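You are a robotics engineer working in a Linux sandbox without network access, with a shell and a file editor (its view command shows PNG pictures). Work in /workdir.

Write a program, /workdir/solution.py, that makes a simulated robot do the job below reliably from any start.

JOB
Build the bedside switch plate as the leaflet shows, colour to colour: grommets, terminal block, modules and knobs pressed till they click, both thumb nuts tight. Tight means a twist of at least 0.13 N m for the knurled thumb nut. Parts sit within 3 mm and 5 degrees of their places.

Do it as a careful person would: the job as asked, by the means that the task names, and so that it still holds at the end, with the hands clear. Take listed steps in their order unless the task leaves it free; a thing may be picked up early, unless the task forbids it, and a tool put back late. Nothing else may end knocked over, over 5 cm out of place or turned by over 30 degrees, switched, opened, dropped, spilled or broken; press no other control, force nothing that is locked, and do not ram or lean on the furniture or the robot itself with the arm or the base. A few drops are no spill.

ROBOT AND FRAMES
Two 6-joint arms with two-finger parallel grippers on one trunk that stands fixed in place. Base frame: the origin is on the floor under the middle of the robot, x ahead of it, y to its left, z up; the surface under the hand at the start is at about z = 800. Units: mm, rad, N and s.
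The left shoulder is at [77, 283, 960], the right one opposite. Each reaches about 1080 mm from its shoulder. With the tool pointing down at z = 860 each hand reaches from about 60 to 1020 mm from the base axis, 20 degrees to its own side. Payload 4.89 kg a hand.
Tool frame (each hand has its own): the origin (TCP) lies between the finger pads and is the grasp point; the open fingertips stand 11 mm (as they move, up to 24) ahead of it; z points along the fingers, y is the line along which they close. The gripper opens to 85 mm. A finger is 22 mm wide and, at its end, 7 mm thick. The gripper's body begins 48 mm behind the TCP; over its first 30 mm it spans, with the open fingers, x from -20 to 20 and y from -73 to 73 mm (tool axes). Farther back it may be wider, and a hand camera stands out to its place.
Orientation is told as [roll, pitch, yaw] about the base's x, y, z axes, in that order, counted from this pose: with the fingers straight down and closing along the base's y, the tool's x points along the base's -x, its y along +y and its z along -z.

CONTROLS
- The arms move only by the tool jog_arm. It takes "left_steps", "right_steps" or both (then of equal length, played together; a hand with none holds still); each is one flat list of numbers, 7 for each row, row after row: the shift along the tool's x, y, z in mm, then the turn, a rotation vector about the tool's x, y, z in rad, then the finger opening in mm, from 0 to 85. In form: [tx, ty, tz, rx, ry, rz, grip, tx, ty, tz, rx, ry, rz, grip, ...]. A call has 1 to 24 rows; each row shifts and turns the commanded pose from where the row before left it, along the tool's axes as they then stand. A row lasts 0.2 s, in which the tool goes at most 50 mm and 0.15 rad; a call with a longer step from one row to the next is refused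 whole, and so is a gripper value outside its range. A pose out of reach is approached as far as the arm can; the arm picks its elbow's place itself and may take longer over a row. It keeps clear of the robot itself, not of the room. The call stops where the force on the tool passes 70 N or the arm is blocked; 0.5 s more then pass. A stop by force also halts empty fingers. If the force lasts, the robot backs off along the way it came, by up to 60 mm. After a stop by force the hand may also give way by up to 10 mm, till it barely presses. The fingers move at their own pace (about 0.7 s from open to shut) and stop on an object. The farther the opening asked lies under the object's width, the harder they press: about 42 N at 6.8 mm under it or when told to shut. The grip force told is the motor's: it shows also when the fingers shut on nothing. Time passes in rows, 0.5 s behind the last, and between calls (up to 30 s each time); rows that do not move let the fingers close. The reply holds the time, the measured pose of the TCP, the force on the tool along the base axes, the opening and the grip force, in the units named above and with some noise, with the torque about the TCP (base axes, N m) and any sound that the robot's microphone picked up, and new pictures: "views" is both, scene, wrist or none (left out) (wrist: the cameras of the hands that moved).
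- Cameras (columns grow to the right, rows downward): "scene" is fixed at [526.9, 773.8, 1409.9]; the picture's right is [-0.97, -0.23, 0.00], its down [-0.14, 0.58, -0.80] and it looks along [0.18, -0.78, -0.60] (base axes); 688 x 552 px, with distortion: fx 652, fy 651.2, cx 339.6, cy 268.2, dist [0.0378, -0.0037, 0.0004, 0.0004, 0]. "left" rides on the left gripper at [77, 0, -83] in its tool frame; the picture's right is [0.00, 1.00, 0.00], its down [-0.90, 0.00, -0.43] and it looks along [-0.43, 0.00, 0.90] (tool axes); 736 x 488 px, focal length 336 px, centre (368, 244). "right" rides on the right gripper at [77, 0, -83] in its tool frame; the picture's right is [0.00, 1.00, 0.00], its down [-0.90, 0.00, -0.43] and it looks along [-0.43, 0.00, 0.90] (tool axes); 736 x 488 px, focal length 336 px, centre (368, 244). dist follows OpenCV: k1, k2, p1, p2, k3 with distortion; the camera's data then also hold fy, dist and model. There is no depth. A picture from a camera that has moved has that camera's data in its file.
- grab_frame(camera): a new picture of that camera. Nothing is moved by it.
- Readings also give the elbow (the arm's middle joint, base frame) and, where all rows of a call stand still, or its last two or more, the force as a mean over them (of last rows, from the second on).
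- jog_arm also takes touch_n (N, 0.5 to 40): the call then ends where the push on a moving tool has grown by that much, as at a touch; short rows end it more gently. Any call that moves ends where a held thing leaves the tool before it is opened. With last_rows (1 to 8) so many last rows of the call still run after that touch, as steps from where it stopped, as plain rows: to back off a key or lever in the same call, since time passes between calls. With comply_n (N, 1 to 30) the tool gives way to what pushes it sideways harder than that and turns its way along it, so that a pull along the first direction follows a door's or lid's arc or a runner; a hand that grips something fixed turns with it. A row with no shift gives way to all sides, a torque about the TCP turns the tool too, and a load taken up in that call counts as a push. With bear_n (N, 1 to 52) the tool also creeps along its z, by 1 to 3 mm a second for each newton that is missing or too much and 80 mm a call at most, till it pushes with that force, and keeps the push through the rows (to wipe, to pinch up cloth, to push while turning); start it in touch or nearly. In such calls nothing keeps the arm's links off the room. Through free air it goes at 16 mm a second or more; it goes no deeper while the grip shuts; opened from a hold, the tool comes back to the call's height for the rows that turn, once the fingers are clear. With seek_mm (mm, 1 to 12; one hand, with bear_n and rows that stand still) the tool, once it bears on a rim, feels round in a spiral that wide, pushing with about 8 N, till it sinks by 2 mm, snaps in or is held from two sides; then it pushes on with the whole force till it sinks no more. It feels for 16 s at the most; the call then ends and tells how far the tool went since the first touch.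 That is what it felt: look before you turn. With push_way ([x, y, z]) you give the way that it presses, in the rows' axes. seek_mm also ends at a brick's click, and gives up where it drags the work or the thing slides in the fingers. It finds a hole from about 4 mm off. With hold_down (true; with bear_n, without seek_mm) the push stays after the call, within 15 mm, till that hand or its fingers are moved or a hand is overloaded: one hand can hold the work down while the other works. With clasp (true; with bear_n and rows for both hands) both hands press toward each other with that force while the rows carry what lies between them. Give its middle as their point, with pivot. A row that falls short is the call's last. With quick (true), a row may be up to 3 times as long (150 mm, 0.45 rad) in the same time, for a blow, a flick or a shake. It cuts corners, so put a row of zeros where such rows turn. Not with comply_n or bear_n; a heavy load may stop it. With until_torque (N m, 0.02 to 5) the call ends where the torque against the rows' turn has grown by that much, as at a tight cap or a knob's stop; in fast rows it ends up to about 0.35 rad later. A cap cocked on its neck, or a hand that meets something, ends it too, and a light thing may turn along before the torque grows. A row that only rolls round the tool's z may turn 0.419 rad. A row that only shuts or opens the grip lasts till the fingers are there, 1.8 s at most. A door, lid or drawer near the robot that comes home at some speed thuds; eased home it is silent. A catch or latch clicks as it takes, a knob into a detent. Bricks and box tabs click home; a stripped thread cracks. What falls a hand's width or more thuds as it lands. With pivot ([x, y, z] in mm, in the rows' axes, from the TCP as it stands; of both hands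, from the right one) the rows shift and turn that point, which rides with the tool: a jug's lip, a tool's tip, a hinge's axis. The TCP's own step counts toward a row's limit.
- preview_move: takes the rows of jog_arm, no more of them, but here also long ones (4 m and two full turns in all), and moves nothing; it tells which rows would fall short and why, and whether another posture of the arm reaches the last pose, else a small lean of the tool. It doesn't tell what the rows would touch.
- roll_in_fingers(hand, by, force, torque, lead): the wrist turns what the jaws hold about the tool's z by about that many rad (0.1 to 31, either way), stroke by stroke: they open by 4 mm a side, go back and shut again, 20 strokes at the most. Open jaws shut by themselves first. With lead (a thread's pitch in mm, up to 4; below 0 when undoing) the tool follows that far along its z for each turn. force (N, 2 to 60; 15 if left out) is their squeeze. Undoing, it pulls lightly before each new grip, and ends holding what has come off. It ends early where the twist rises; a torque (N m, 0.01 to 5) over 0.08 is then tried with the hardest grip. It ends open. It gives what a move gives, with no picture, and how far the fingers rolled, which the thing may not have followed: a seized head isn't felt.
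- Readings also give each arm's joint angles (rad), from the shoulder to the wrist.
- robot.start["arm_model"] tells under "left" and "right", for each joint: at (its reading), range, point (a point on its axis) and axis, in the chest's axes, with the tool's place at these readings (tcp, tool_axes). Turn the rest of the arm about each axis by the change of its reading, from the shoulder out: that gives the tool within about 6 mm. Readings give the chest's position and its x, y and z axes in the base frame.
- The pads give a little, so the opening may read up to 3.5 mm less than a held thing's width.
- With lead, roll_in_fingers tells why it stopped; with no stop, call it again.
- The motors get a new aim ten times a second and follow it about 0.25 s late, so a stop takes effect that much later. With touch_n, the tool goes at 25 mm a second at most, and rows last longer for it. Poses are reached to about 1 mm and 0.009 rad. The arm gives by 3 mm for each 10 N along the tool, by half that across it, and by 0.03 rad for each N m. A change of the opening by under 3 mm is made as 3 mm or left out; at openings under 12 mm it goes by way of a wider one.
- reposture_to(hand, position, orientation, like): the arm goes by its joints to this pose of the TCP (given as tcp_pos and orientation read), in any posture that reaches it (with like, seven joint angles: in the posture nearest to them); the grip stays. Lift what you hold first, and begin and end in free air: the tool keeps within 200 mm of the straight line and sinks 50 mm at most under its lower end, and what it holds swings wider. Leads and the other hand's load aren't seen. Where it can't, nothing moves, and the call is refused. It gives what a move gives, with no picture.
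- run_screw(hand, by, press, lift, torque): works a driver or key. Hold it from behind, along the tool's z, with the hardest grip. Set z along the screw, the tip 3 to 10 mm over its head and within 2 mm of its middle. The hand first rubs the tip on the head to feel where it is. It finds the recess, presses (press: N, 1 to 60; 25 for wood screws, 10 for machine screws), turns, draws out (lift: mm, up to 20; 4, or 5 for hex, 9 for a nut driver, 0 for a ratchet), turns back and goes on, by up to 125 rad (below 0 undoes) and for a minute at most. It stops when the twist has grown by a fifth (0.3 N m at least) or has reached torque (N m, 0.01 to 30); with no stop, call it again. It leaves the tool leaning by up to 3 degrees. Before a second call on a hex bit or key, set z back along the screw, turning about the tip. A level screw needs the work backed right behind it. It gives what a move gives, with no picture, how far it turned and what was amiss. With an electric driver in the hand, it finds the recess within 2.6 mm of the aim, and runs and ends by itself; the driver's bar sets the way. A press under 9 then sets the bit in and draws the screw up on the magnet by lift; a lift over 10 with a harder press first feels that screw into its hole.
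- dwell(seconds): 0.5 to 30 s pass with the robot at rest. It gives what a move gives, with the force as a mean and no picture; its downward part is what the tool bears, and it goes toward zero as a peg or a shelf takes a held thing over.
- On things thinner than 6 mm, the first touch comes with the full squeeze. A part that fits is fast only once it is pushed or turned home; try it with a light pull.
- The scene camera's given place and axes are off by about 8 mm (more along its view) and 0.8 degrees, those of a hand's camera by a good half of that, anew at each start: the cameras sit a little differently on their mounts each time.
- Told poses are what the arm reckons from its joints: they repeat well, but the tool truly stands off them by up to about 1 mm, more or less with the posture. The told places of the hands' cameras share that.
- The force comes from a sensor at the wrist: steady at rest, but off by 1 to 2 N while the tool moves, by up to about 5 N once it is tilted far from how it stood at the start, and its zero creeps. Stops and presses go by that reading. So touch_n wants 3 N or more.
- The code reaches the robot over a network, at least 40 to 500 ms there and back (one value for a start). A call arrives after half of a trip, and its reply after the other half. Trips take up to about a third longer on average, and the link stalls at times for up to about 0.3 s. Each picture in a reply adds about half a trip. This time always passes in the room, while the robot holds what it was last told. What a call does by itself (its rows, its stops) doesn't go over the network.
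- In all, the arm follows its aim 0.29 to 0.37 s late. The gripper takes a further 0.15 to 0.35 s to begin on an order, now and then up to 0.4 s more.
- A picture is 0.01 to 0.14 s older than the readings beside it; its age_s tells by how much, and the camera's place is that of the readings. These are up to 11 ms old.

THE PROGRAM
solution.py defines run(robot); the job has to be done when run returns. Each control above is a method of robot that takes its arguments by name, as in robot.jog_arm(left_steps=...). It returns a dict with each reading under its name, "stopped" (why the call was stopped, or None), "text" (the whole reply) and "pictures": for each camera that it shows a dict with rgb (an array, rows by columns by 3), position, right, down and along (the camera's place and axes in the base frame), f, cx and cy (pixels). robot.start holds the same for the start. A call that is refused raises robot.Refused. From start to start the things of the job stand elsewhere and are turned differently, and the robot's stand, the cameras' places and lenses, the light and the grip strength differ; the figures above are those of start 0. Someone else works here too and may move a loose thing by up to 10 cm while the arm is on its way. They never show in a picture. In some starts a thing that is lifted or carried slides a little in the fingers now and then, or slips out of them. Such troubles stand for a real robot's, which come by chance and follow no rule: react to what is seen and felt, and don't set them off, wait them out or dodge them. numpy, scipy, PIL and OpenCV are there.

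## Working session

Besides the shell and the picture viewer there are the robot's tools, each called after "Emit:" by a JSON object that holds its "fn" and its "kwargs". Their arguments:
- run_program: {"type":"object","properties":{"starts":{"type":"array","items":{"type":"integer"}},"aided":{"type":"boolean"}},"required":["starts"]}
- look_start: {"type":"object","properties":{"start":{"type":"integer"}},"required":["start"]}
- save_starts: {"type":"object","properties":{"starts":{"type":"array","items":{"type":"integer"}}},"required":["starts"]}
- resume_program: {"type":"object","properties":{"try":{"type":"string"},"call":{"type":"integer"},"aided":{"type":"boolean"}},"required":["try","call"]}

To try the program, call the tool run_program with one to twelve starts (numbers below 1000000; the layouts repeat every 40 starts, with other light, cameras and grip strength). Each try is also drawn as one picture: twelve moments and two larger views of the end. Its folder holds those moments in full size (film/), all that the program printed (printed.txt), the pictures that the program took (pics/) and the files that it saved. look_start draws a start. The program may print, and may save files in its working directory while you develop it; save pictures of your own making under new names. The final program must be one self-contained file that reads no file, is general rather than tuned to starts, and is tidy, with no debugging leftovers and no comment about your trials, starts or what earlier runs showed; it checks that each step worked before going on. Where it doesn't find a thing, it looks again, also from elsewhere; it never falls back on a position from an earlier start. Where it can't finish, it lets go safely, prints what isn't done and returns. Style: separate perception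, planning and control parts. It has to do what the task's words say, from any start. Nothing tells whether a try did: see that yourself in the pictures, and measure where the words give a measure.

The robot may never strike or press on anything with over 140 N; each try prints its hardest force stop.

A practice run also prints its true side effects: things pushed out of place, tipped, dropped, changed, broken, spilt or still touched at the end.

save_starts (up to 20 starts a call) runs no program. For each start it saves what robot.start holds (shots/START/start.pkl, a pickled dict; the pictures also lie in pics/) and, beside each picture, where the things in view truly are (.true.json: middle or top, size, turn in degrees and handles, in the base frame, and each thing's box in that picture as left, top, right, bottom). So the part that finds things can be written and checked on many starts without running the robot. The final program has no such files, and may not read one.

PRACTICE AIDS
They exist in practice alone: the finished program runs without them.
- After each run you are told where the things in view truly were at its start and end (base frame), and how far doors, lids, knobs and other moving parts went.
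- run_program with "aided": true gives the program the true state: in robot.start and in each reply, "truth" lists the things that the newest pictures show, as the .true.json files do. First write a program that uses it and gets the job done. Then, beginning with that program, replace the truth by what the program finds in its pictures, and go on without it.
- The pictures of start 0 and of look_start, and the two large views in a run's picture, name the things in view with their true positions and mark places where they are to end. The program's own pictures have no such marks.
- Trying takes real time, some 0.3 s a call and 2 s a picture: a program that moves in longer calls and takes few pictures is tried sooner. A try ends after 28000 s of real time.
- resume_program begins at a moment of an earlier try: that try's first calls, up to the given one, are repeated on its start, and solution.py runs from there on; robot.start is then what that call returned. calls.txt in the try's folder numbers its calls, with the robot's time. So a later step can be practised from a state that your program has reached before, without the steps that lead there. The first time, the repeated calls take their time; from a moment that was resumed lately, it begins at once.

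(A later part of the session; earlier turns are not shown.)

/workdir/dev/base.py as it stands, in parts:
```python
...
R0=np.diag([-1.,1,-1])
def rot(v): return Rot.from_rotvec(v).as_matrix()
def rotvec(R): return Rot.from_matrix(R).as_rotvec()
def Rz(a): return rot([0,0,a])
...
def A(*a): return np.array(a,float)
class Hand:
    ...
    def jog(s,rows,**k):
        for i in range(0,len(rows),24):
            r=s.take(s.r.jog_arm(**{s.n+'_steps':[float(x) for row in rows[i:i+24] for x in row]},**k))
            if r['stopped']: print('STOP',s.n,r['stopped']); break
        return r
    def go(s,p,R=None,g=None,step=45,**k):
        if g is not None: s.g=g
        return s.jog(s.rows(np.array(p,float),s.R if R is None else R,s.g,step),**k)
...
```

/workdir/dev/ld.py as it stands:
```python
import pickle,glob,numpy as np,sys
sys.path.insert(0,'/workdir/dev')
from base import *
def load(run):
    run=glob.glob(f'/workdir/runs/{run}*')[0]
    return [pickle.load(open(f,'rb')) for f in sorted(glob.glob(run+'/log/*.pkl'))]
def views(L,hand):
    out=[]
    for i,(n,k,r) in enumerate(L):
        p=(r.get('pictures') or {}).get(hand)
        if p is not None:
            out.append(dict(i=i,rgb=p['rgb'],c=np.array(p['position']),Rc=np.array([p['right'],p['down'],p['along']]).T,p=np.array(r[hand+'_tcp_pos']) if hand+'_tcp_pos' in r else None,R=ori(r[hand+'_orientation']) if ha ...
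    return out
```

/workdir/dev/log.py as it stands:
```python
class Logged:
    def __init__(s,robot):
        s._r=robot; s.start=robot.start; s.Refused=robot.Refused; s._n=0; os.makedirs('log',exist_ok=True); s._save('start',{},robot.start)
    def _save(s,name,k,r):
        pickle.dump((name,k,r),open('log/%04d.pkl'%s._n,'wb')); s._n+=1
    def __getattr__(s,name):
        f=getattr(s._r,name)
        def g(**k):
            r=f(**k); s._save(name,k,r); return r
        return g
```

```bash
cd /workdir; cat > dev/ba.py <<'E'
import sys; sys.path.insert(0,'/workdir/dev')
from ld import *
from scipy.optimize import least_squares
from scipy.sparse import lil_matrix
np.set_printoptions(suppress=True,linewidth=200,precision=4)
def tri(cs,ds):
    M=np.zeros((3,3)); b=np.zeros(3)
    for c,d in zip(cs,ds):
        d=d/np.linalg.norm(d); P=np.eye(3)-np.outer(d,d); M+=P; b+=P@c
    return np.linalg.lstsq(M,b,rcond=None)[0]
def ba(V,free=False):
    sift=cv2.SIFT_create(3000,contrastThreshold=0.015)
    F=[]
    for v in V:
        g=cv2.cvtColor(v['rgb'],cv2.COLOR_RGB2GRAY); m=np.full(g.shape,255,np.uint8); m[300:,:270]=0; m[300:,466:]=0; m[460:]=0
        k,d=sift.detectAndCompute(g,m); F.append((np.array([x.pt for x in k])-0.25,d))
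    obs=[];X=[]
    ray=lambda v,u: v['Rc']@A((u[0]-367.5)/336,(u[1]-243.5)/336,1)
    for i in range(len(V)):
        for j in range(i+1,len(V)):
            if np.linalg.norm(V[i]['c']-V[j]['c'])<25: continue
            for a,b in cv2.BFMatcher().knnMatch(F[i][1],F[j][1],k=2):
                if a.distance>0.7*b.distance: continue
                u,w=F[i][0][a.queryIdx],F[j][0][a.trainIdx]
                d1,d2=ray(V[i],u),ray(V[j],w)
                x=tri([V[i]['c'],V[j]['c']],[d1,d2])
                if not 770<x[2]<1100 or np.linalg.norm(x-V[i]['c'])>600: continue
                e=np.linalg.norm(np.cross(x-V[i]['c'],d1/np.linalg.norm(d1)))
                if e>6: continue
                obs.append((i,j,*u,*w))
    obs=np.array(obs); print(len(obs),'matches')
    I=obs[:,0].astype(int);J=obs[:,1].astype(int)
    C=np.array([v['c'] for v in V]);RC=np.array([v['Rc'] for v in V])
    def cams(x):
        c=C+RC@x[:3]; R=RC@rot(x[3:6])
        if free:
            y=x[9:].reshape(-1,6); c=c+y[:,:3]; R=Rot.from_rotvec(y[:,3:]).as_matrix()@R
        return c,R
    def res(x):
        c,R=cams(x); f=336+x[6]
        def d(K,u):
            a=np.c_[(u[:,0]-367.5-x[7])/f,(u[:,1]-243.5-x[8])/f,np.ones(len(u))]
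            a=np.einsum('nij,nj->ni',R[K],a); return a/np.linalg.norm(a,axis=1)[:,None]
        d1,d2=d(I,obs[:,2:4]),d(J,obs[:,4:6]); b=c[J]-c[I]
        n1=np.cross(b,d1);n2=np.cross(b,d2)
        r=(n1*d2).sum(1)/np.sqrt((n1**2).sum(1)+(n2**2).sum(1))*336
        pr=[x[6:9]/A(3,.5,.5)*.3]
        if free: pr.append((x[9:].reshape(-1,6)/A(.6,.6,.6,.002,.002,.002)*.3).ravel())
        return np.concatenate([r]+pr)
    x=np.zeros(9+(6*len(V) if free else 0))
    for fs in (2,.4):
        s=least_squares(res,x,loss='cauchy',f_scale=fs,x_scale='jac'); x=s.x
    print(x[:9],'med',np.median(abs(res(x)[:len(obs)])))
    if free: print(x[9:].reshape(-1,6).std(0))
    return cams(x),x
if __name__=='__main__':
    L=load(sys.argv[1]); out={}
    for h in ('left','right'):
        V=views(L,h)
        ba(V); (c,R),x=ba(V,True)
        for v,a,b in zip(V,c,R): v['ct']=a; v['Rt']=b; v['f']=336+x[6]; v['cx']=367.5+x[7]; v['cy']=243.5+x[8]
        out[h]=V
    pickle.dump(out,open('/workdir/dev/cal%s.pkl'%sys.argv[1],'wb'))
E
time python3 dev/ba.py 005
```

```text
1714 matches
[ 5.9234 -1.2254 -7.061  -0.0014 -0.0028  0.0088 -0.1205 -0.0787  0.2099] med 0.3397820721803414
1714 matches
[ 5.85   -2.2311 -8.7215 -0.0049 -0.002   0.0089  3.343   0.2609  0.2025] med 0.237940823682343
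[0.528  0.4235 0.5915 0.0018 0.0009 0.0007]
1784 matches
[ 0.2587  0.5822 -0.0396  0.0021 -0.0008  0.0002  2.3414 -0.1111  0.2063] med 0.4253343363414235
1784 matches
[-0.0086  2.3236 -7.3983 -0.008  -0.0027  0.0008 10.3031 -0.8851  4.2395] med 0.3695929866497706
[1.4792 2.2327 1.0795 0.0142 0.007  0.0033]
real	0m23.676s
user	0m41.850s
sys	0m0.868s
```

```bash
cd /workdir; cat > dev/ortho.py <<'E'
import sys; sys.path.insert(0,'/workdir/dev')
from ld import *
def proj(v,P):
    q=(P-v['ct'])@v['Rt']; return np.stack([v['f']*q[...,0]/q[...,2]+v['cx'],v['f']*q[...,1]/q[...,2]+v['cy']],-1)
def plane(v,o,ex,ey,W,H,s,grid=10):
    u,w=np.meshgrid((np.arange(int(W*s))+.5)/s-W/2,(np.arange(int(H*s))+.5)/s-H/2)
    P=A(*o)+u[...,None]*A(*ex)+w[...,None]*A(*ey); m=proj(v,P).astype(np.float32)
    im=cv2.remap(v['rgb'],m[...,0],m[...,1],cv2.INTER_CUBIC)[...,::-1].copy()
    if grid:
        for a in np.arange(-200,200,grid):
            for b in np.arange(-200,200,grid):
                if abs(a)<W/2 and abs(b)<H/2: cv2.circle(im,(int((a+W/2)*s),int((b+H/2)*s)),2 if a%50==0 and b%50==0 else 1,(0,255,0),-1)
    return im
E
python3 - <<'E'
import sys; sys.path.insert(0,'dev')
from ortho import *
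V={v['i']:v for v in pickle.load(open('dev/cal005.pkl','rb'))['left']}
o=[plane(V[31],(750,90,z),(0,-1,0),(-1,0,0),240,h,7) for z,h in ((830,130),(856,70))]
o.append(plane(V[40],(750,90,860),(0,-1,0),(0,0,-1),240,70,7))
cv2.imwrite('pics/a.png',np.vstack(o))
E
```

```text
(no output)
```

View /workdir/pics/a.png

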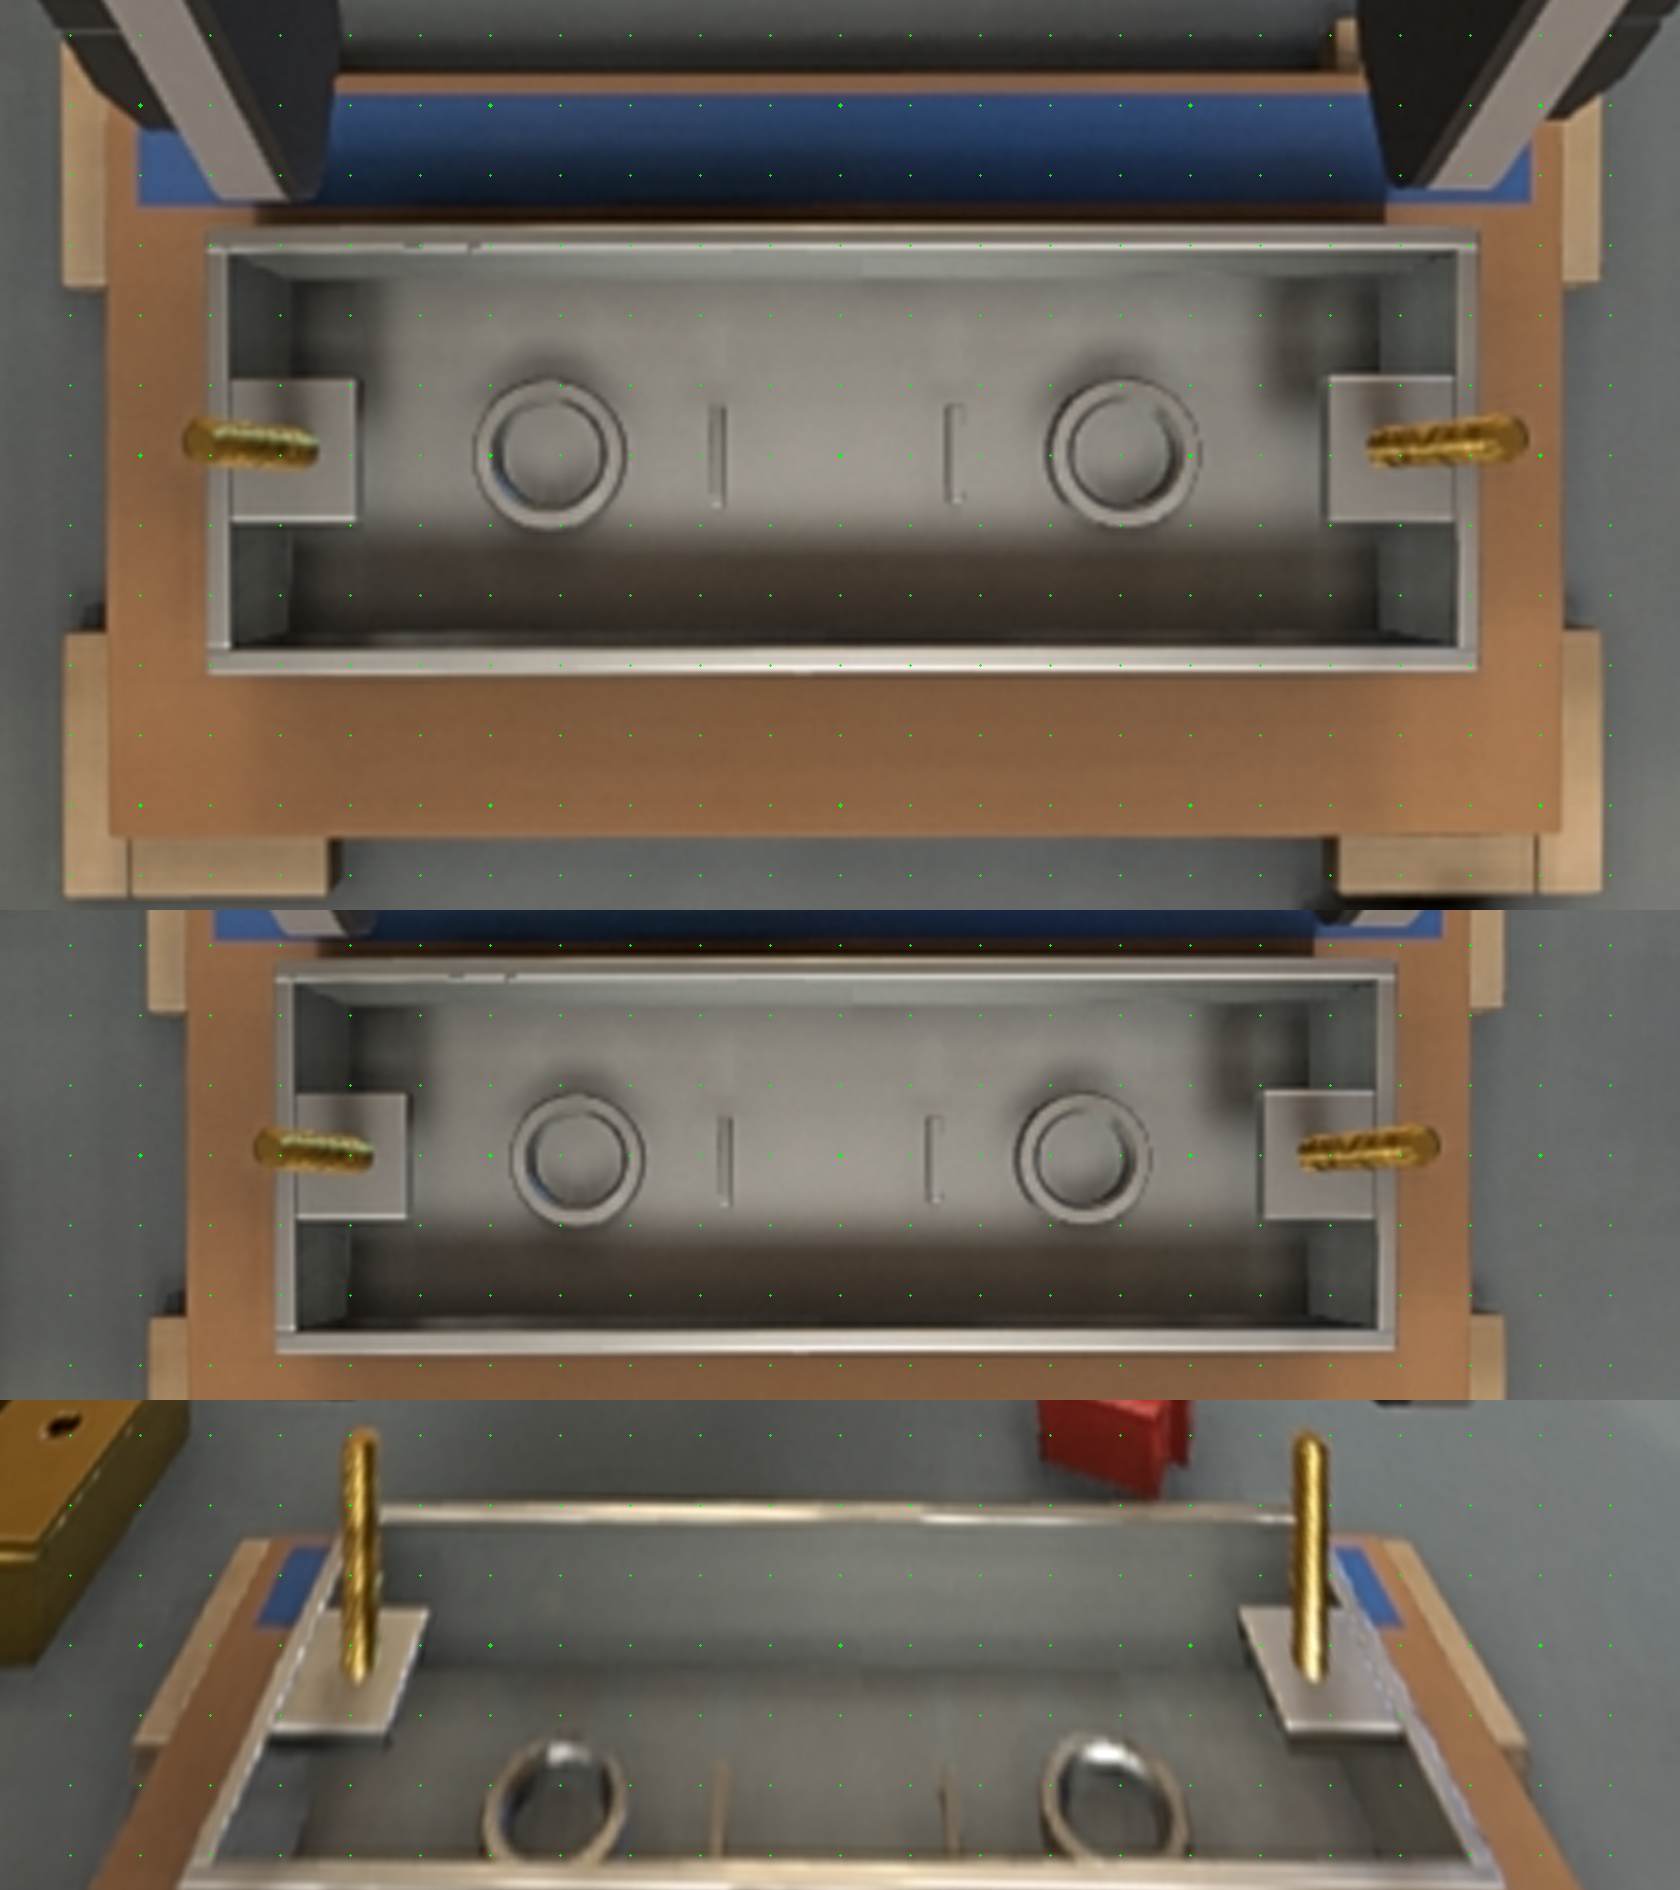

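```bash
cd /workdir; python3 - <<'E'
s=open('dev/ba.py').read()
s=s.replace("a=np.c_[(u[:,0]-367.5-x[7])/f,(u[:,1]-243.5-x[8])/f,np.ones(len(u))]","a=np.c_[(u[:,0]-367.5-x[7])/f,(u[:,1]-243.5-x[8])/f]; a0=a\n            for _ in range(6):\n                r2=(a**2).sum(1)[:,None]; a=a0/(1+x[9]*r2+x[10]*r2*r2)\n            a=np.c_[a,np.ones(len(u))]")
s=s.replace("x[9:].reshape","x[11:].reshape").replace("np.zeros(9+","np.zeros(11+").replace("print(x[:9]","print(x[:11]").replace("x[6:9]/A(3,.5,.5)*.3","x[6:11]/A(10,5,5,.2,.05)*.3")
s=s.replace("v['cy']=243.5+x[8]","v['cy']=243.5+x[8]; v['k']=x[9:11]")
open('dev/ba.py','w').write(s)
s=open('dev/ortho.py').read()
s=s.replace("return np.stack([v['f']*q[...,0]/q[...,2]+v['cx'],v['f']*q[...,1]/q[...,2]+v['cy']],-1)","a=q[...,:2]/q[...,2:]; r2=(a**2).sum(-1)[...,None]; return a*(1+v['k'][0]*r2+v['k'][1]*r2*r2)*v['f']+A(v['cx'],v['cy'])")
open('dev/ortho.py','w').write(s)
E
python3 dev/ba.py 005
```

```text
1714 matches
[ 5.9387 -1.0974 -7.2948 -0.0008 -0.0028  0.0086 -0.7547 -0.0825  0.1912  0.0079 -0.0041] med 0.33242257736520586
1714 matches
[ 5.8891 -2.1983 -9.4065 -0.0056 -0.0018  0.0087  4.1804  0.39    0.475   0.0007  0.0002] med 0.23965972029989718
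[0.6138 0.4358 0.7246 0.0019 0.0009 0.0008]
1784 matches
[ 0.2537  0.5001 -0.3048  0.0006 -0.001   0.0001  3.5122 -0.2107  0.611  -0.0064  0.0026] med 0.43271367739286226
1784 matches
[  0.3582   4.7055 -12.0669  -0.0138  -0.0039   0.0027  13.2299  -0.6042   7.4796  -0.0121   0.0052] med 0.36566495645406116
[1.7423 2.3316 1.2817 0.0146 0.0063 0.0057]
```

```bash
cd /workdir; cat > dev/h.py <<'E'
np.set_printoptions(suppress=True,linewidth=200,precision=2)
def tip(w): y=37.6-(85-w)/2; return 11+math.sqrt(57.1**2-y*y)-43
def info(H,tag=''):
    r=H.last; n=H.n
    extra=[l for l in r['text'].split('\n') if not l.startswith(('left_','right_','chest','time','left j','right j','pictures'))]
    print(tag,H.p,np.array(r[n+'_orientation']).round(3).tolist(),'F',H.f,'T',r[n+'_torque'],'w',H.w,r[n+'_grasp_force'],[e[:300] for e in extra if not e.startswith('truth')])
def fine(H,p,R,tol=0.35,n=6):
    p=np.array(p,float)
    for i in range(n):
        H.go(p,R)
        if np.linalg.norm((H.p-p)[:2])<tol and np.linalg.norm(rotvec(H.R@R.T))<0.006: break
def grip(H,g):
    H.g=g; H.jog([[0,0,0,0,0,0,g]]); return H.w
def still(H,n=3,**k): return H.jog([[0,0,0,0,0,0,H.g]]*n,**k)
def down(H,d,f=4,step=5):
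    n=int(math.ceil(d/step)); v=H.R.T@A(0,0,-d/n)
    return H.jog([list(v)+[0,0,0,H.g]]*n,touch_n=f)
def truth(r,name):
    for t in r.get('truth',[]):
        if name in t['name']: print('   T',t['name'],t['centre'],t.get('yaw'),t.get('tilt'),t.get('foot_top_z'))
def pick(H,c,R,ztip,w,g=0):
    H.go([H.p[0],H.p[1],max(H.p[2],960)],H.R)
    H.go([c[0],c[1],960],R,g=w+14)
    z=ztip+tip(w)
    H.go([c[0],c[1],z+25],R); fine(H,[c[0],c[1],z],R)
    grip(H,g); still(H,2); info(H,'grip')
    H.go([c[0],c[1],960],R)
E
cat > dev/e3.py <<'E'
def run(robot):
    robot=Logged(robot)
    L=Hand(robot,'left'); R=Hand(robot,'right')
    L.go([560,250,900],R0)
    for w in (85,60,40,20,0):
        L.go([560,250,835],R0,g=w); grip(L,w); down(L,30,4,3); info(L,'touch %d'%w); still(L); info(L,'   ')
    L.go([560,250,900],R0)
    Ry90=Rz(-math.pi/2)@R0
    for c,t in (((660,245),(750,130)),((670,329),(750,50))):
        pick(L,c,Ry90,819,19)
        L.go([*t,940],Ry90); still(L,2,views='wrist')
        fine(L,[*t,872],Ry90); still(L,2,views='wrist'); info(L,'above')
        down(L,15,4,2); info(L,'touch'); still(L); info(L)
        for f in (10,20,30):
            still(L,8,bear_n=f); info(L,'bear %d'%f)
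        r=still(L,2,views='wrist'); truth(r,'grommet')
        grip(L,27); info(L,'open')
        L.go([*t,940],Ry90); r=still(L,2,views='wrist'); truth(r,'grommet')
    t=(750,90)
    pick(L,(659,377),Rz(-math.radians(91))@R0,817,14)
    L.go([*t,940],Ry90); still(L,2,views='wrist')
    fine(L,[*t,872],Ry90); still(L,2,views='wrist'); info(L,'above')
    down(L,17,4,2); info(L,'touch'); still(L); info(L)
    for f in (10,20,30):
        still(L,8,bear_n=f); info(L,'bear %d'%f)
    grip(L,22); info(L,'open')
    L.go([*t,940],Ry90); r=still(L,2,views='wrist'); truth(r,'block')
    pick(L,(730,315),Ry90,813.5,46)
    L.go([*t,960],Ry90); still(L,2,views='wrist')
    fine(L,[*t,920],Ry90); still(L,2,views='wrist'); info(L,'above')
    down(L,50,4,3); info(L,'touch'); r=still(L,views='wrist'); info(L); truth(r,'frame')
E
cat dev/base.py dev/log.py dev/h.py dev/e3.py > solution.py
```

```text
(no output)
```

Emit:
{"fn": "run_program", "kwargs": {"starts": [0], "aided": true}}

```text
start 0: the program ran to its end; ended at 199 s after 116 calls; force stops 0; side effects: grid earth is still touched; picture: runs/006_start0/film.png
truly, at the start (base frame, mm): grey grid frame middle [730.0, 315.0, 816.0], turned -90.0 degrees; brass faceplate middle [825.0, 315.0, 824.0], turned -90.0 degrees; rubber cable grommet middle [660.0, 245.0, 820.0], turned -90.0 degrees; rubber cable grommet middle [670.0, 329.0, 820.0], turned -89.0 degrees; earth terminal block middle [659.0, 377.0, 819.0], turned -91.0 degrees; rocker switch module middle [774.0, -259.0, 824.0], turned 103.0 degrees; red dimmer module middle [856.0, 21.0, 824.0], turned 155.0 degrees; blue dimmer module middle [656.0, 4.0, 824.0], turned -54.0 degrees; charger module middle [759.0, -91.0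, 824.0], turned -164.0 degrees; knurled thumb nut middle [604.0, -63.0, 809.0], turned 90.0 degrees; red dimmer knob middle [657.0, -113.0, 820.0], turned 7.0 degrees; knurled thumb nut middle [645.0, -213.0, 819.0], turned -135.0 degrees; blue dimmer knob middle [673.0, -255.0, 820.0], turned -131.0 degrees; glue gun switch middle [750.0, -520.0, 949.0], turned to -8.0 degrees (shut -8.0, open 8.0); glue gun trigger middle [741.0, -505.0, 885.0], slid to -0.0 (shut 0.0, open 12.0); arbor press ram middle [975.0, -230.0, 990.0], slid to -0.0 (shut 0.0, open 40.0)
truly, at the end (base frame, mm): grey grid frame middle [729.0, 315.0, 816.0], turned -90.0 degrees; brass faceplate middle [825.0, 315.0, 824.0], turned -90.0 degrees; rubber cable grommet middle [751.0, 129.0, 841.0], turned -90.0 degrees; rubber cable grommet middle [751.0, 49.0, 841.0], turned -62.0 degrees; earth terminal block middle [751.0, 89.0, 841.0], turned -90.0 degrees; rocker switch module middle [774.0, -259.0, 824.0], turned 102.0 degrees; red dimmer module middle [856.0, 21.0, 824.0], turned 155.0 degrees; blue dimmer module middle [656.0, 4.0, 824.0], turned -54.0 degrees; charger module middle [759.0, -91.0, 824.0], turned -164.0 degrees; knurled thumb nut middle [604.0, -63.0, 809.0], turned 90.0 degrees; red dimmer knob middle [657.0, -113.0, 820.0], turned 7.0 degrees; knurled thumb nut middle [645.0, -213.0, 819.0], turned -135.0 degrees; blue dimmer knob middle [673.0, -255.0, 820.0], turned -131.0 degrees; mounted steel back box middle [751.0, 89.0, 851.0], turned -90.0 degrees; switch kit board middle [760.0, 90.0, 810.0], turned -90.0 degrees; bedside switch plate leaflet middle [1031.0, 118.0, 933.0], turned -93.0 degrees
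truly, parts that move: glue gun switch turns from -8 (shut) to 8 (open) degrees: -8 at the start, -8 to -8 on the way, -8 at the end; glue gun trigger slides from 0 (shut) to 12 (open) mm: -0 at the start, -0 to -0 on the way, -0 at the end; arbor press ram slides from 0 (shut) to 40 (open) mm: -0 at the start, -0 to -0 on the way, -0 at the end; drill driver chuck turns from 0 (shut) to 360 (open) degrees: -0 at the start, -0 to -0 on the way, -0 at the end; drill driver battery release button slides from 0 (shut) to 4 (open) mm: -0 at the start, -0 to -0 on the way, -0 at the end
-0.02, 0.0] w 18.7 41.8 []
bear 20 [750.6  49.6 864.1] [0.007, -0.003, -1.567] F [-4.6  0.3 20.7] T [-0.03, 0.03, -0.01] w 18.7 42.2 []
bear 30 [750.3  49.5 863.2] [0.005, -0.002, -1.567] F [-6.9  3.5 29.1] T [0.07, 0.18, -0.03] w 18.7 41.7 ['heard: snap']
   T rubber cable grommet [751.0, 129.0, 841.0] -90.0 0 [833.0, 849.0]
   T rubber cable grommet [751.0, 49.0, 841.0] -62.0 0 [833.0, 849.0]
open [750.8  49.6 863.3] [0.005, -0.002, -1.567] F [-0.1  0.4  0.8] T [-0.04, -0.07, -0.02] w 26.8 0.0 []
   T rubber cable grommet [751.0, 129.0, 841.0] -90.0 0 [833.0, 849.0]
   T rubber cable grommet [751.0, 49.0, 841.0] -62.0 0 [833.0, 849.0]
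grip [659.  377.1 842.1] [0.0, 0.001, -1.586] F [-0.3 -0.3  0.7] T [0.05, -0.06, -0.01] w 14.1 41.8 []
above [750.   90.3 872.3] [0.005, 0.002, -1.569] F [-0.4  0.2 -0.1] T [-0.02, -0.07, -0.02] w 14.1 41.0 []
STOP left stopped in row 6 (left hand): the force on the tool changed by as much as was asked; the commanded pose now lies on the row's line, as far along as the tool got
touch [750.2  90.1 864.5] [0.005, 0.002, -1.569] F [-0.7  0.5  0.8] T [-0.06, -0.13, -0.01] w 14.1 41.4 ["stopped in row 6 (left hand): the force on the tool changed by as much as was asked; the commanded pose now lies on the row's line, as far along as the tool got"]
 [750.2  90.1 864.5] [0.005, 0.002, -1.569] F [-0.5  0.7  0.6] T [-0.08, -0.09, -0.01] w 14.1 41.8 []
bear 10 [750.7  89.9 864.3] [0.007, 0.002, -1.569] F [-1.6  0.9  9.9] T [-0.05, -0.06, -0.01] w 14.1 41.6 []
bear 20 [750.5  89.7 863.2] [0.007, 0.004, -1.569] F [-4.8  2.2 19.8] T [0.02, 0.11, -0.03] w 14.1 41.9 ['heard: snap']
bear 30 [750.6  89.7 863.2] [0.01, 0.003, -1.567] F [-6.6  0.4 30.7] T [0.1, 0.18, 0.02] w 14.1 41.9 []
open [750.9  89.8 863.2] [0.009, 0.005, -1.567] F [-0.1  0.1  0.6] T [-0.01, -0.02, -0.02] w 21.6 0.2 []
   T earth terminal block [751.0, 89.0, 841.0] -90.0 0 [833.0, 848.0]
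grip [730.1 315.3 835.9] [-0.002, 0.002, -1.569] F [-0.4  0.3 -0.3] T [-0.02, -0.08, -0.02] w 46.0 41.3 []
STOP left stopped in row 1 (left hand): the held thing left the tool; the commanded pose is now the measured one
above [750.1  90.1 919.8] [0.005, 0.0, -1.569] F [-0.6  0.1  0.7] T [0.0, -0.08, -0.02] w 0.0 33.8 []
touch [750.4  89.9 871.3] [-0.003, -0.002, -1.569] F [-0.1  0.2  2.1] T [0.01, 0.05, -0.01] w 0.0 31.9 []
 [750.4  89.9 871.3] [-0.003, -0.002, -1.569] F [-0.2 -0.2  2.5] T [0.05, 0.02, -0.01] w 0.0 31.5 []
   T grey grid frame [729.0, 315.0, 816.0] -90.0 0 [812.0, 820.0]
```

```bash
cd /workdir; cat $(ls -d runs/* | tail -1)/printed.txt | cut -c1-330
```

```text
STOP left stopped in row 10 (left hand): the force on the tool changed by as much as was asked; the commanded pose now lies on the row's line, as far along as the tool got
touch 85 [560.4 250.  810.2] [0.0, 0.0, 0.001] F [ 0.  -0.1  0.5] T [0.01, -0.02, -0.02] w 85.1 0.2 ["stopped in row 10 (left hand): the force on the tool changed by as much as was asked; the commanded pose now lies on the row's line, as far along as the tool got"]
    [560.4 250.  810.2] [0.0, 0.0, 0.001] F [-0.1 -0.1  0.1] T [0.03, -0.03, -0.01] w 85.1 0.1 []
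STOP left stopped in row 8 (left hand): the force on the tool changed by as much as was asked; the commanded pose now lies on the row's line, as far along as the tool got
touch 60 [559.6 250.5 818.2] [0.0, 0.0, 0.001] F [0.3 0.2 1.6] T [-0.02, -0.01, -0.03] w 60.5 0.7 ["stopped in row 8 (left hand): the force on the tool changed by as much as was asked; the commanded pose now lies on the row's line, as far along as the tool got"]
    [559.6 250.5 818.2] [0.0, 0.0, 0.001] F [0.  0.2 1.6] T [0.0, 0.03, -0.01] w 60.5 0.5 []
STOP left stopped in row 7 (left hand): the force on the tool changed by as much as was asked; the commanded pose now lies on the row's line, as far along as the tool got
touch 40 [561.3 249.7 821.9] [0.0, 0.0, 0.001] F [-0.1  0.1  0.5] T [-0.02, -0.06, -0.02] w 40.5 0.0 ["stopped in row 7 (left hand): the force on the tool changed by as much as was asked; the commanded pose now lies on the row's line, as far along as the tool got"]
    [561.2 249.7 821.9] [0.0, 0.0, 0.001] F [-0.4  0.2  0.4] T [-0.02, -0.07, 0.0] w 40.5 0.1 []
STOP left stopped in row 6 (left hand): the force on the tool changed by as much as was asked; the commanded pose now lies on the row's line, as far along as the tool got
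touch 20 [559.4 250.2 823.7] [0.0, -0.002, -0.009] F [-0.6  0.4  1. ] T [-0.07, -0.12, -0.01] w 20.5 0.0 ["stopped in row 6 (left hand): the force on the tool changed by as much as was asked; the commanded pose now lies on the row's line, as far along as the tool got"]
    [559.4 250.2 823.7] [0.0, -0.002, -0.009] F [-0.7  0.7  0.6] T [-0.1, -0.11, -0.01] w 20.5 0.0 []
STOP left stopped in row 6 (left hand): the force on the tool changed by as much as was asked; the commanded pose now lies on the row's line, as far along as the tool got
touch 0 [559.7 250.2 823.5] [0.0, -0.002, 0.0] F [-0.1 -0.1  0.8] T [0.02, -0.03, 0.0] w 0.0 30.6 ["stopped in row 6 (left hand): the force on the tool changed by as much as was asked; the commanded pose now lies on the row's line, as far along as the tool got"]
    [559.7 250.2 823.5] [0.0, -0.002, 0.002] F [-0.1  0.1  0.6] T [0.01, -0.01, -0.01] w 0.0 30.7 []
grip [660.  245.5 843.9] [0.0, 0.001, -1.574] F [-0.8  0.6  0.4] T [-0.09, -0.12, -0.01] w 18.7 41.5 []
above [750.1 130.2 872.3] [-0.003, -0.003, -1.574] F [-0.2  0.   0.6] T [0.01, -0.05, -0.02] w 18.7 42.1 []
STOP left stopped in row 6 (left hand): the force on the tool changed by as much as was asked; the commanded pose now lies on the row's line, as far along as the tool got
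touch [749.8 130.5 865.4] [-0.003, -0.003, -1.574] F [-0.4 -0.4  1. ] T [0.08, -0.04, -0.01] w 18.7 41.9 ["stopped in row 6 (left hand): the force on the tool changed by as much as was asked; the commanded pose now lies on the row's line, as far along as the tool got"]
 [749.8 130.4 865.5] [-0.003, -0.003, -1.574] F [-0.2 -0.1  0.1] T [0.03, -0.03, -0.01] w 18.7 42.1 []
bear 10 [750.2 130.5 865.2] [-0.002, -0.002, -1.574] F [-2.6  1.   9.9] T [0.05, -0.04, -0.01] w 18.7 41.8 []
bear 20 [750.5 130.6 864.9] [0.0, -0.004, -1.575] F [-4.5  1.4 19.4] T [0.09, 0.07, -0.02] w 18.7 41.5 []
bear 30 [750.2 130.8 864.1] [0.002, -0.002, -1.575] F [-7.7  2.7 29.8] T [0.1, 0.13, -0.02] w 18.7 41.7 ['heard: snap']
   T rubber cable grommet [751.0, 130.0, 841.0] -90.0 0 [833.0, 849.0]
   T rubber cable grommet [670.0, 329.0, 820.0] -89.0 0 [812.0, 828.0]
open [750.7 130.8 864.2] [0.002, -0.002, -1.575] F [-0.5  0.4  1.1] T [0.0, -0.07, -0.01] w 27.3 0.0 []
   T rubber cable grommet [751.0, 130.0, 841.0] -90.0 0 [833.0, 849.0]
   T rubber cable grommet [670.0, 329.0, 820.0] -89.0 0 [812.0, 828.0]
grip [669.8 329.2 843.4] [-0.002, 0.002, -1.567] F [-0.2 -0.5  0.1] T [0.07, -0.04, -0.03] w 18.7 42.0 []
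above [750.   49.7 872.6] [0.002, 0.0, -1.567] F [ 0.   0.5 -0.2] T [-0.06, -0.01, -0.01] w 18.7 41.9 []
STOP left stopped in row 6 (left hand): the force on the tool changed by as much as was asked; the commanded pose now lies on the row's line, as far along as the tool got
touch [750.   49.8 866.2] [0.002, 0.0, -1.567] F [-0.4  0.4  0.9] T [-0.04, -0.08, -0.01] w 18.7 41.7 ["stopped in row 6 (left hand): the force on the tool changed by as much as was asked; the commanded pose now lies on the row's line, as far along as the tool got"]
 [750.   49.8 866.4] [0.002, 0.0, -1.567] F [-0.5  0.2  0.7] T [-0.02, -0.09, -0.01] w 18.7 42.0 []
bear 10 [750.4  49.4 864.3] [0.004, -0.002, -1.567] F [-1.8  0.7  9.9] T [0.02, -0.02, 0.0] w 18.7 41.8 []
bear 20 [750.6  49.6 864.1] [0.007, -0.003, -1.567] F [-4.6  0.3 20.7] T [-0.03, 0.03, -0.01] w 18.7 42.2 []
bear 30 [750.3  49.5 863.2] [0.005, -0.002, -1.567] F [-6.9  3.5 29.1] T [0.07, 0.18, -0.03] w 18.7 41.7 ['heard: snap']
   T rubber cable grommet [751.0, 129.0, 841.0] -90.0 0 [833.0, 849.0]
   T rubber cable grommet [751.0, 49.0, 841.0] -62.0 0 [833.0, 849.0]
open [750.8  49.6 863.3] [0.005, -0.002, -1.567] F [-0.1  0.4  0.8] T [-0.04, -0.07, -0.02] w 26.8 0.0 []
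   T rubber cable grommet [751.0, 129.0, 841.0] -90.0 0 [833.0, 849.0]
   T rubber cable grommet [751.0, 49.0, 841.0] -62.0 0 [833.0, 849.0]
grip [659.  377.1 842.1] [0.0, 0.001, -1.586] F [-0.3 -0.3  0.7] T [0.05, -0.06, -0.01] w 14.1 41.8 []
above [750.   90.3 872.3] [0.005, 0.002, -1.569] F [-0.4  0.2 -0.1] T [-0.02, -0.07, -0.02] w 14.1 41.0 []
STOP left stopped in row 6 (left hand): the force on the tool changed by as much as was asked; the commanded pose now lies on the row's line, as far along as the tool got
touch [750.2  90.1 864.5] [0.005, 0.002, -1.569] F [-0.7  0.5  0.8] T [-0.06, -0.13, -0.01] w 14.1 41.4 ["stopped in row 6 (left hand): the force on the tool changed by as much as was asked; the commanded pose now lies on the row's line, as far along as the tool got"]
 [750.2  90.1 864.5] [0.005, 0.002, -1.569] F [-0.5  0.7  0.6] T [-0.08, -0.09, -0.01] w 14.1 41.8 []
bear 10 [750.7  89.9 864.3] [0.007, 0.002, -1.569] F [-1.6  0.9  9.9] T [-0.05, -0.06, -0.01] w 14.1 41.6 []
bear 20 [750.5  89.7 863.2] [0.007, 0.004, -1.569] F [-4.8  2.2 19.8] T [0.02, 0.11, -0.03] w 14.1 41.9 ['heard: snap']
bear 30 [750.6  89.7 863.2] [0.01, 0.003, -1.567] F [-6.6  0.4 30.7] T [0.1, 0.18, 0.02] w 14.1 41.9 []
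open [750.9  89.8 863.2] [0.009, 0.005, -1.567] F [-0.1  0.1  0.6] T [-0.01, -0.02, -0.02] w 21.6 0.2 []
   T earth terminal block [751.0, 89.0, 841.0] -90.0 0 [833.0, 848.0]
grip [730.1 315.3 835.9] [-0.002, 0.002, -1.569] F [-0.4  0.3 -0.3] T [-0.02, -0.08, -0.02] w 46.0 41.3 []
STOP left stopped in row 1 (left hand): the held thing left the tool; the commanded pose is now the measured one
above [750.1  90.1 919.8] [0.005, 0.0, -1.569] F [-0.6  0.1  0.7] T [0.0, -0.08, -0.02] w 0.0 33.8 []
touch [750.4  89.9 871.3] [-0.003, -0.002, -1.569] F [-0.1  0.2  2.1] T [0.01, 0.05, -0.01] w 0.0 31.9 []
 [750.4  89.9 871.3] [-0.003, -0.002, -1.569] F [-0.2 -0.2  2.5] T [0.05, 0.02, -0.01] w 0.0 31.5 []
   T grey grid frame [729.0, 315.0, 816.0] -90.0 0 [812.0, 820.0]
```

```bash
cd /workdir; python3 - <<'E'
import sys; sys.path.insert(0,'dev')
from ld import *
L=load('006')
for i in range(96,len(L)):
    n,k,r=L[i]; print(i,n,r['time'],r['left_tcp_pos'],r['left_gripper_width'],r['stopped'], set(r)-set(L[1][2]))
print(L[-1][2].keys())
print([ (i,{k:v for k,v in r.items() if k not in L[1][2]}) for i,(n,k,r) in enumerate(L) if 'snap' in r['text']][:1])
E
sed -i 's/return 11+math.sqrt/return 9.9+math.sqrt/' dev/h.py
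python3 - <<'E'
s=open('/workdir/dev/h.py').read()
s=s.replace("[e[:300] for e in extra if not e.startswith('truth')]","[e.replace('the force on the tool changed by as much as was asked','touch').split('; the commanded')[0][:300] for e in extra if not e.startswith('truth')]")
s+='''
_out=open('out.txt','w')
def print(*a): _out.write(' '.join(str(x) for x in a)+'\\n'); _out.flush()
'''
open('/workdir/dev/h.py','w').write(s)
s=open('/workdir/dev/base.py').read()
s=s.replace("print('STOP',s.n,r['stopped']); break","print('STOP',s.n,r['stopped'][:70]); break")
open('/workdir/dev/base.py','w').write(s)
E
```

```text
96 jog_arm 164.0 [749.4, 90.5, 923.7] 21.6 None set()
97 jog_arm 165.6 [749.5, 90.4, 923.7] 21.6 None {'right_mean force', 'left_mean force'}
98 jog_arm 167.1 [749.2, 90.5, 959.9] 21.6 None set()
99 jog_arm 169.3 [730.8, 315.5, 960.8] 59.6 None set()
100 jog_arm 170.9 [730.0, 314.8, 860.5] 59.6 None set()
101 jog_arm 172.1 [730.4, 315.1, 836.1] 59.6 None set()
102 jog_arm 173.2 [730.1, 315.3, 835.9] 59.6 None set()
103 jog_arm 175.6 [730.1, 315.3, 835.9] 46.0 None {'right_mean force', 'left_mean force'}
104 jog_arm 177.0 [730.1, 315.3, 835.9] 46.0 None {'right_mean force', 'left_mean force'}
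105 jog_arm 178.6 [729.6, 315.2, 959.2] 46.0 None set()
106 jog_arm 179.6 [730.9, 305.5, 960.2] 0.0 stopped in row 1 (left hand): the held thing left the tool; the commanded pose is now the measured one {'stopped in row 1 (left hand)', 'heard'}
107 jog_arm 180.9 [730.9, 305.6, 960.1] 0.0 None {'right_mean force', 'left_mean force'}
108 jog_arm 184.0 [750.0, 90.8, 920.2] 0.0 None set()
109 jog_arm 186.0 [750.3, 89.0, 919.8] 0.0 None set()
110 jog_arm 187.2 [750.2, 90.3, 919.9] 0.0 None set()
111 jog_arm 188.3 [750.2, 90.2, 920.0] 0.0 None set()
112 jog_arm 189.5 [749.3, 89.9, 920.0] 0.0 None set()
113 jog_arm 190.7 [750.1, 90.1, 919.7] 0.0 None set()
114 jog_arm 192.1 [750.1, 90.1, 919.8] 0.0 None {'right_mean force', 'left_mean force'}
115 jog_arm 196.6 [750.4, 89.9, 871.3] 0.0 None set()
116 jog_arm 198.2 [750.4, 89.9, 871.3] 0.0 None {'right_mean force', 'left_mean force'}
dict_keys(['stopped', 'text', 'time', 'left_tcp_pos', 'left_orientation', 'left_wrist_force', 'left_mean force', 'left_torque', 'left_gripper_width', 'left_grasp_force', 'left_joint angles', 'left_elbow', 'right_tcp_pos', 'right_orientation', 'right_wrist_force', 'right_mean force', 'right_torque', 'right_gripper_width', 'right_grasp_force', 'right_joint angles', 'right_elbow', "left joints allow a turn about the tool's z of", 'chest position', 'chest axes', 'truth', 'pictures'])
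[(47, {'left_mean force': [-7.98, 3.03, 28.5], 'right_mean force': [0.26, 0.12, 0.98], 'heard': 'snap'})]
```

```bash
cd /workdir; python3 - <<'E'
import sys; sys.path.insert(0,'dev')
from ld import *
L=load('006'); print(L[106][2]['heard'])
E
cat > dev/e4.py <<'E'
def run(robot):
    robot=Logged(robot)
    L=Hand(robot,'left'); R=Hand(robot,'right')
    Ry90=Rz(-math.pi/2)@R0
    t=(750.8,89.4)
    grip(L,60)
    pick(L,(729.3,315),Ry90,813,46)
    L.go([*t,960],Ry90); still(L,2,views='wrist')
    fine(L,[*t,920],Ry90); still(L,2,views='wrist'); info(L,'above')
    down(L,50,4,3); info(L,'touch'); r=still(L,views='wrist'); info(L); truth(r,'frame'); truth(r,'box')
    if L.p[2]>890:
        still(L,8,bear_n=8,seek_mm=4); info(L,'seek')
        down(L,40,4,3); info(L,'touch')
    still(L,8,bear_n=10); info(L,'bear')
    grip(L,56); L.go([*t,980],Ry90); r=still(L,2,views='wrist'); truth(r,'frame'); truth(r,'box')
    L.go([600,400,1050],R0)
    r=robot.grab_frame(camera='scene'); truth(r,'module')
E
cat dev/base.py dev/log.py dev/h.py dev/e4.py > solution.py; cat > dev/out.sh <<'E'
#!/bin/bash
d=$(ls -d /workdir/runs/* | tail -1); echo $d; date; cat $d/out.txt | cut -c1-260
E
chmod +x dev/out.sh
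```

```text
thud
```

Emit:
{"fn": "resume_program", "kwargs": {"try": "006_start0", "call": 107, "aided": true}}

```text
start 0: the program ran to its end; ended at 232 s after 27 calls; force stops 0; side effects: none; picture: runs/007_start0/film.png
truly, at the start (base frame, mm): grey grid frame middle [730.0, 315.0, 816.0], turned -90.0 degrees; brass faceplate middle [825.0, 315.0, 824.0], turned -90.0 degrees; rubber cable grommet middle [660.0, 245.0, 820.0], turned -90.0 degrees; rubber cable grommet middle [670.0, 329.0, 820.0], turned -89.0 degrees; earth terminal block middle [659.0, 377.0, 819.0], turned -91.0 degrees; rocker switch module middle [774.0, -259.0, 824.0], turned 103.0 degrees; red dimmer module middle [856.0, 21.0, 824.0], turned 155.0 degrees; blue dimmer module middle [656.0, 4.0, 824.0], turned -54.0 degrees; charger module middle [759.0, -91.0, 824.0], turned -164.0 degrees; knurled thumb nut middle [604.0, -63.0, 809.0], turned 90.0 degrees; red dimmer knob middle [657.0, -113.0, 820.0], turned 7.0 degrees; knurled thumb nut middle [645.0, -213.0, 819.0], turned -135.0 degrees; blue dimmer knob middle [673.0, -255.0, 820.0], turned -131.0 degrees; glue gun switch middle [750.0, -520.0, 949.0], turned to -8.0 degrees (shut -8.0, open 8.0); glue gun trigger middle [741.0, -505.0, 885.0], slid to -0.0 (shut 0.0, open 12.0); arbor press ram middle [975.0, -230.0, 990.0], slid to -0.0 (shut 0.0, open 40.0)
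truly, at the end (base frame, mm): grey grid frame middle [731.0, 316.0, 816.0], turned -88.0 degrees; brass faceplate middle [825.0, 315.0, 824.0], turned -90.0 degrees; rubber cable grommet middle [751.0, 129.0, 841.0], turned -90.0 degrees; rubber cable grommet middle [750.0, 49.0, 841.0], turned -62.0 degrees; earth terminal block middle [751.0, 89.0, 841.0], turned -90.0 degrees; rocker switch module middle [774.0, -259.0, 824.0], turned 102.0 degrees; red dimmer module middle [856.0, 21.0, 824.0], turned 155.0 degrees; blue dimmer module middle [656.0, 4.0, 824.0], turned -54.0 degrees; charger module middle [759.0, -91.0, 824.0], turned -164.0 degrees; knurled thumb nut middle [604.0, -63.0, 809.0], turned 90.0 degrees; red dimmer knob middle [657.0, -113.0, 820.0], turned 7.0 degrees; knurled thumb nut middle [645.0, -213.0, 819.0], turned -135.0 degrees; blue dimmer knob middle [673.0, -255.0, 820.0], turned -131.0 degrees; drill driver chuck middle [837.0, 510.0, 1007.0], turned to -0.0 degrees (shut 0.0, open 360.0); glue gun switch middle [750.0, -520.0, 949.0], turned to -8.0 degrees (shut -8.0, open 8.0); arbor press ram middle [975.0, -230.0, 990.0], slid to -0.0 (shut 0.0, open 40.0)
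truly, parts that move: glue gun switch turns from -8 (shut) to 8 (open) degrees: -8 at the start, -8 to -8 on the way, -8 at the end; glue gun trigger slides from 0 (shut) to 12 (open) mm: -0 at the start, -0 to -0 on the way, -0 at the end; arbor press ram slides from 0 (shut) to 40 (open) mm: -0 at the start, -0 to -0 on the way, -0 at the end; drill driver chuck turns from 0 (shut) to 360 (open) degrees: -0 at the start, -0 to -0 on the way, -0 at the end; drill driver trigger slides from 0 (shut) to 8 (open) mm: -0 at the start, -0 to -0 on the way, -0 at the end; drill driver battery release button slides from 0 (shut) to 4 (open) mm: -0 at the start, -0 to -0 on the way, -0 at the end
```

```bash
/workdir/dev/out.sh
```

```text
/workdir/runs/007_start0
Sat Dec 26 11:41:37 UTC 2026
grip [729.4 314.8 834.4] [-0.001, 0.002, -1.569] F [-0.4 -0.1  0.5] T [0.08, -0.05, -0.01] w 46.0 41.3 []
STOP left stopped in row 3 (left hand): the held thing left the tool; the comman
above [750.3  89.  919.7] [0.0, 0.0, -1.578] F [-0.6  0.2  0.3] T [-0.01, -0.07, -0.01] w 0.0 31.8 []
touch [750.5  89.  871.4] [0.0, 0.0, -1.578] F [-0.6 -0.3  1.1] T [0.06, -0.05, -0.03] w 0.0 31.4 []
 [750.5  89.  871.4] [0.0, 0.0, -1.578] F [-0.5 -0.1  1. ] T [0.05, -0.05, -0.03] w 0.0 31.8 []
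   T grey grid frame [731.0, 316.0, 816.0] -88.0 0 [812.0, 820.0]
   T mounted steel back box [751.0, 89.0, 851.0] -90.0 0 [812.0, 891.0]
bear [750.5  89.  871.4] [0.002, 0.0, -1.578] F [-2.1  0.5  9.8] T [0.08, -0.02, -0.02] w 0.0 31.5 []
   T grey grid frame [731.0, 316.0, 816.0] -88.0 0 [812.0, 820.0]
   T mounted steel back box [751.0, 89.0, 851.0] -90.0 0 [812.0, 891.0]
   T rocker switch module [774.0, -259.0, 824.0] 102.0 90 [812.0, 836.0]
   T red dimmer module [856.0, 21.0, 824.0] 155.0 90 [812.0, 836.0]
   T blue dimmer module [656.0, 4.0, 824.0] -54.0 90 [812.0, 836.0]
   T charger module [759.0, -91.0, 824.0] -164.0 90 [812.0, 836.0]
```

```bash
cd /workdir; tail -28 runs/007_start0/calls.txt | head -10; cat > dev/e4.py <<'E'
def run(robot):
    robot=Logged(robot)
    L=Hand(robot,'left'); R=Hand(robot,'right')
    Ry90=Rz(-math.pi/2)@R0
    t=(750.8,89.4); c=(729.3,315)
    grip(L,60); L.go([*c,860],Ry90); fine(L,[*c,834],Ry90); 
    grip(L,38); r=still(L,2,views='wrist'); info(L,'grip'); truth(r,'frame')
    for z in (840,860,900,930,960):
        L.go([*c,z],Ry90,step=15);r=still(L,2,views='wrist'); info(L); truth(r,'frame')
        if L.w<40: return
    L.go([*t,960],Ry90,step=25); r=still(L,2,views='wrist'); info(L)
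    if L.w<40: return
    fine(L,[*t,920],Ry90); still(L,2,views='wrist'); info(L,'above')
    down(L,50,4,3); info(L,'touch'); r=still(L,views='wrist'); info(L); truth(r,'frame'); truth(r,'box')
    if L.p[2]>890:
        still(L,8,bear_n=8,seek_mm=4); info(L,'seek')
        down(L,40,4,3); info(L,'touch')
    still(L,8,bear_n=10); info(L,'bear')
    grip(L,56); L.go([*t,980],Ry90); r=still(L,2,views='wrist'); truth(r,'frame'); truth(r,'box')
    L.go([600,400,1050],R0)
E
cat dev/base.py dev/log.py dev/h.py dev/e4.py > solution.py
```

```text
107 180.9 s jog_arm
108 183.1 s jog_arm
109 184.3 s jog_arm
110 185.5 s jog_arm
111 187.1 s jog_arm
112 188.3 s jog_arm
113 189.5 s jog_arm
114 190.7 s jog_arm
115 193.0 s jog_arm
116 194.4 s jog_arm
```

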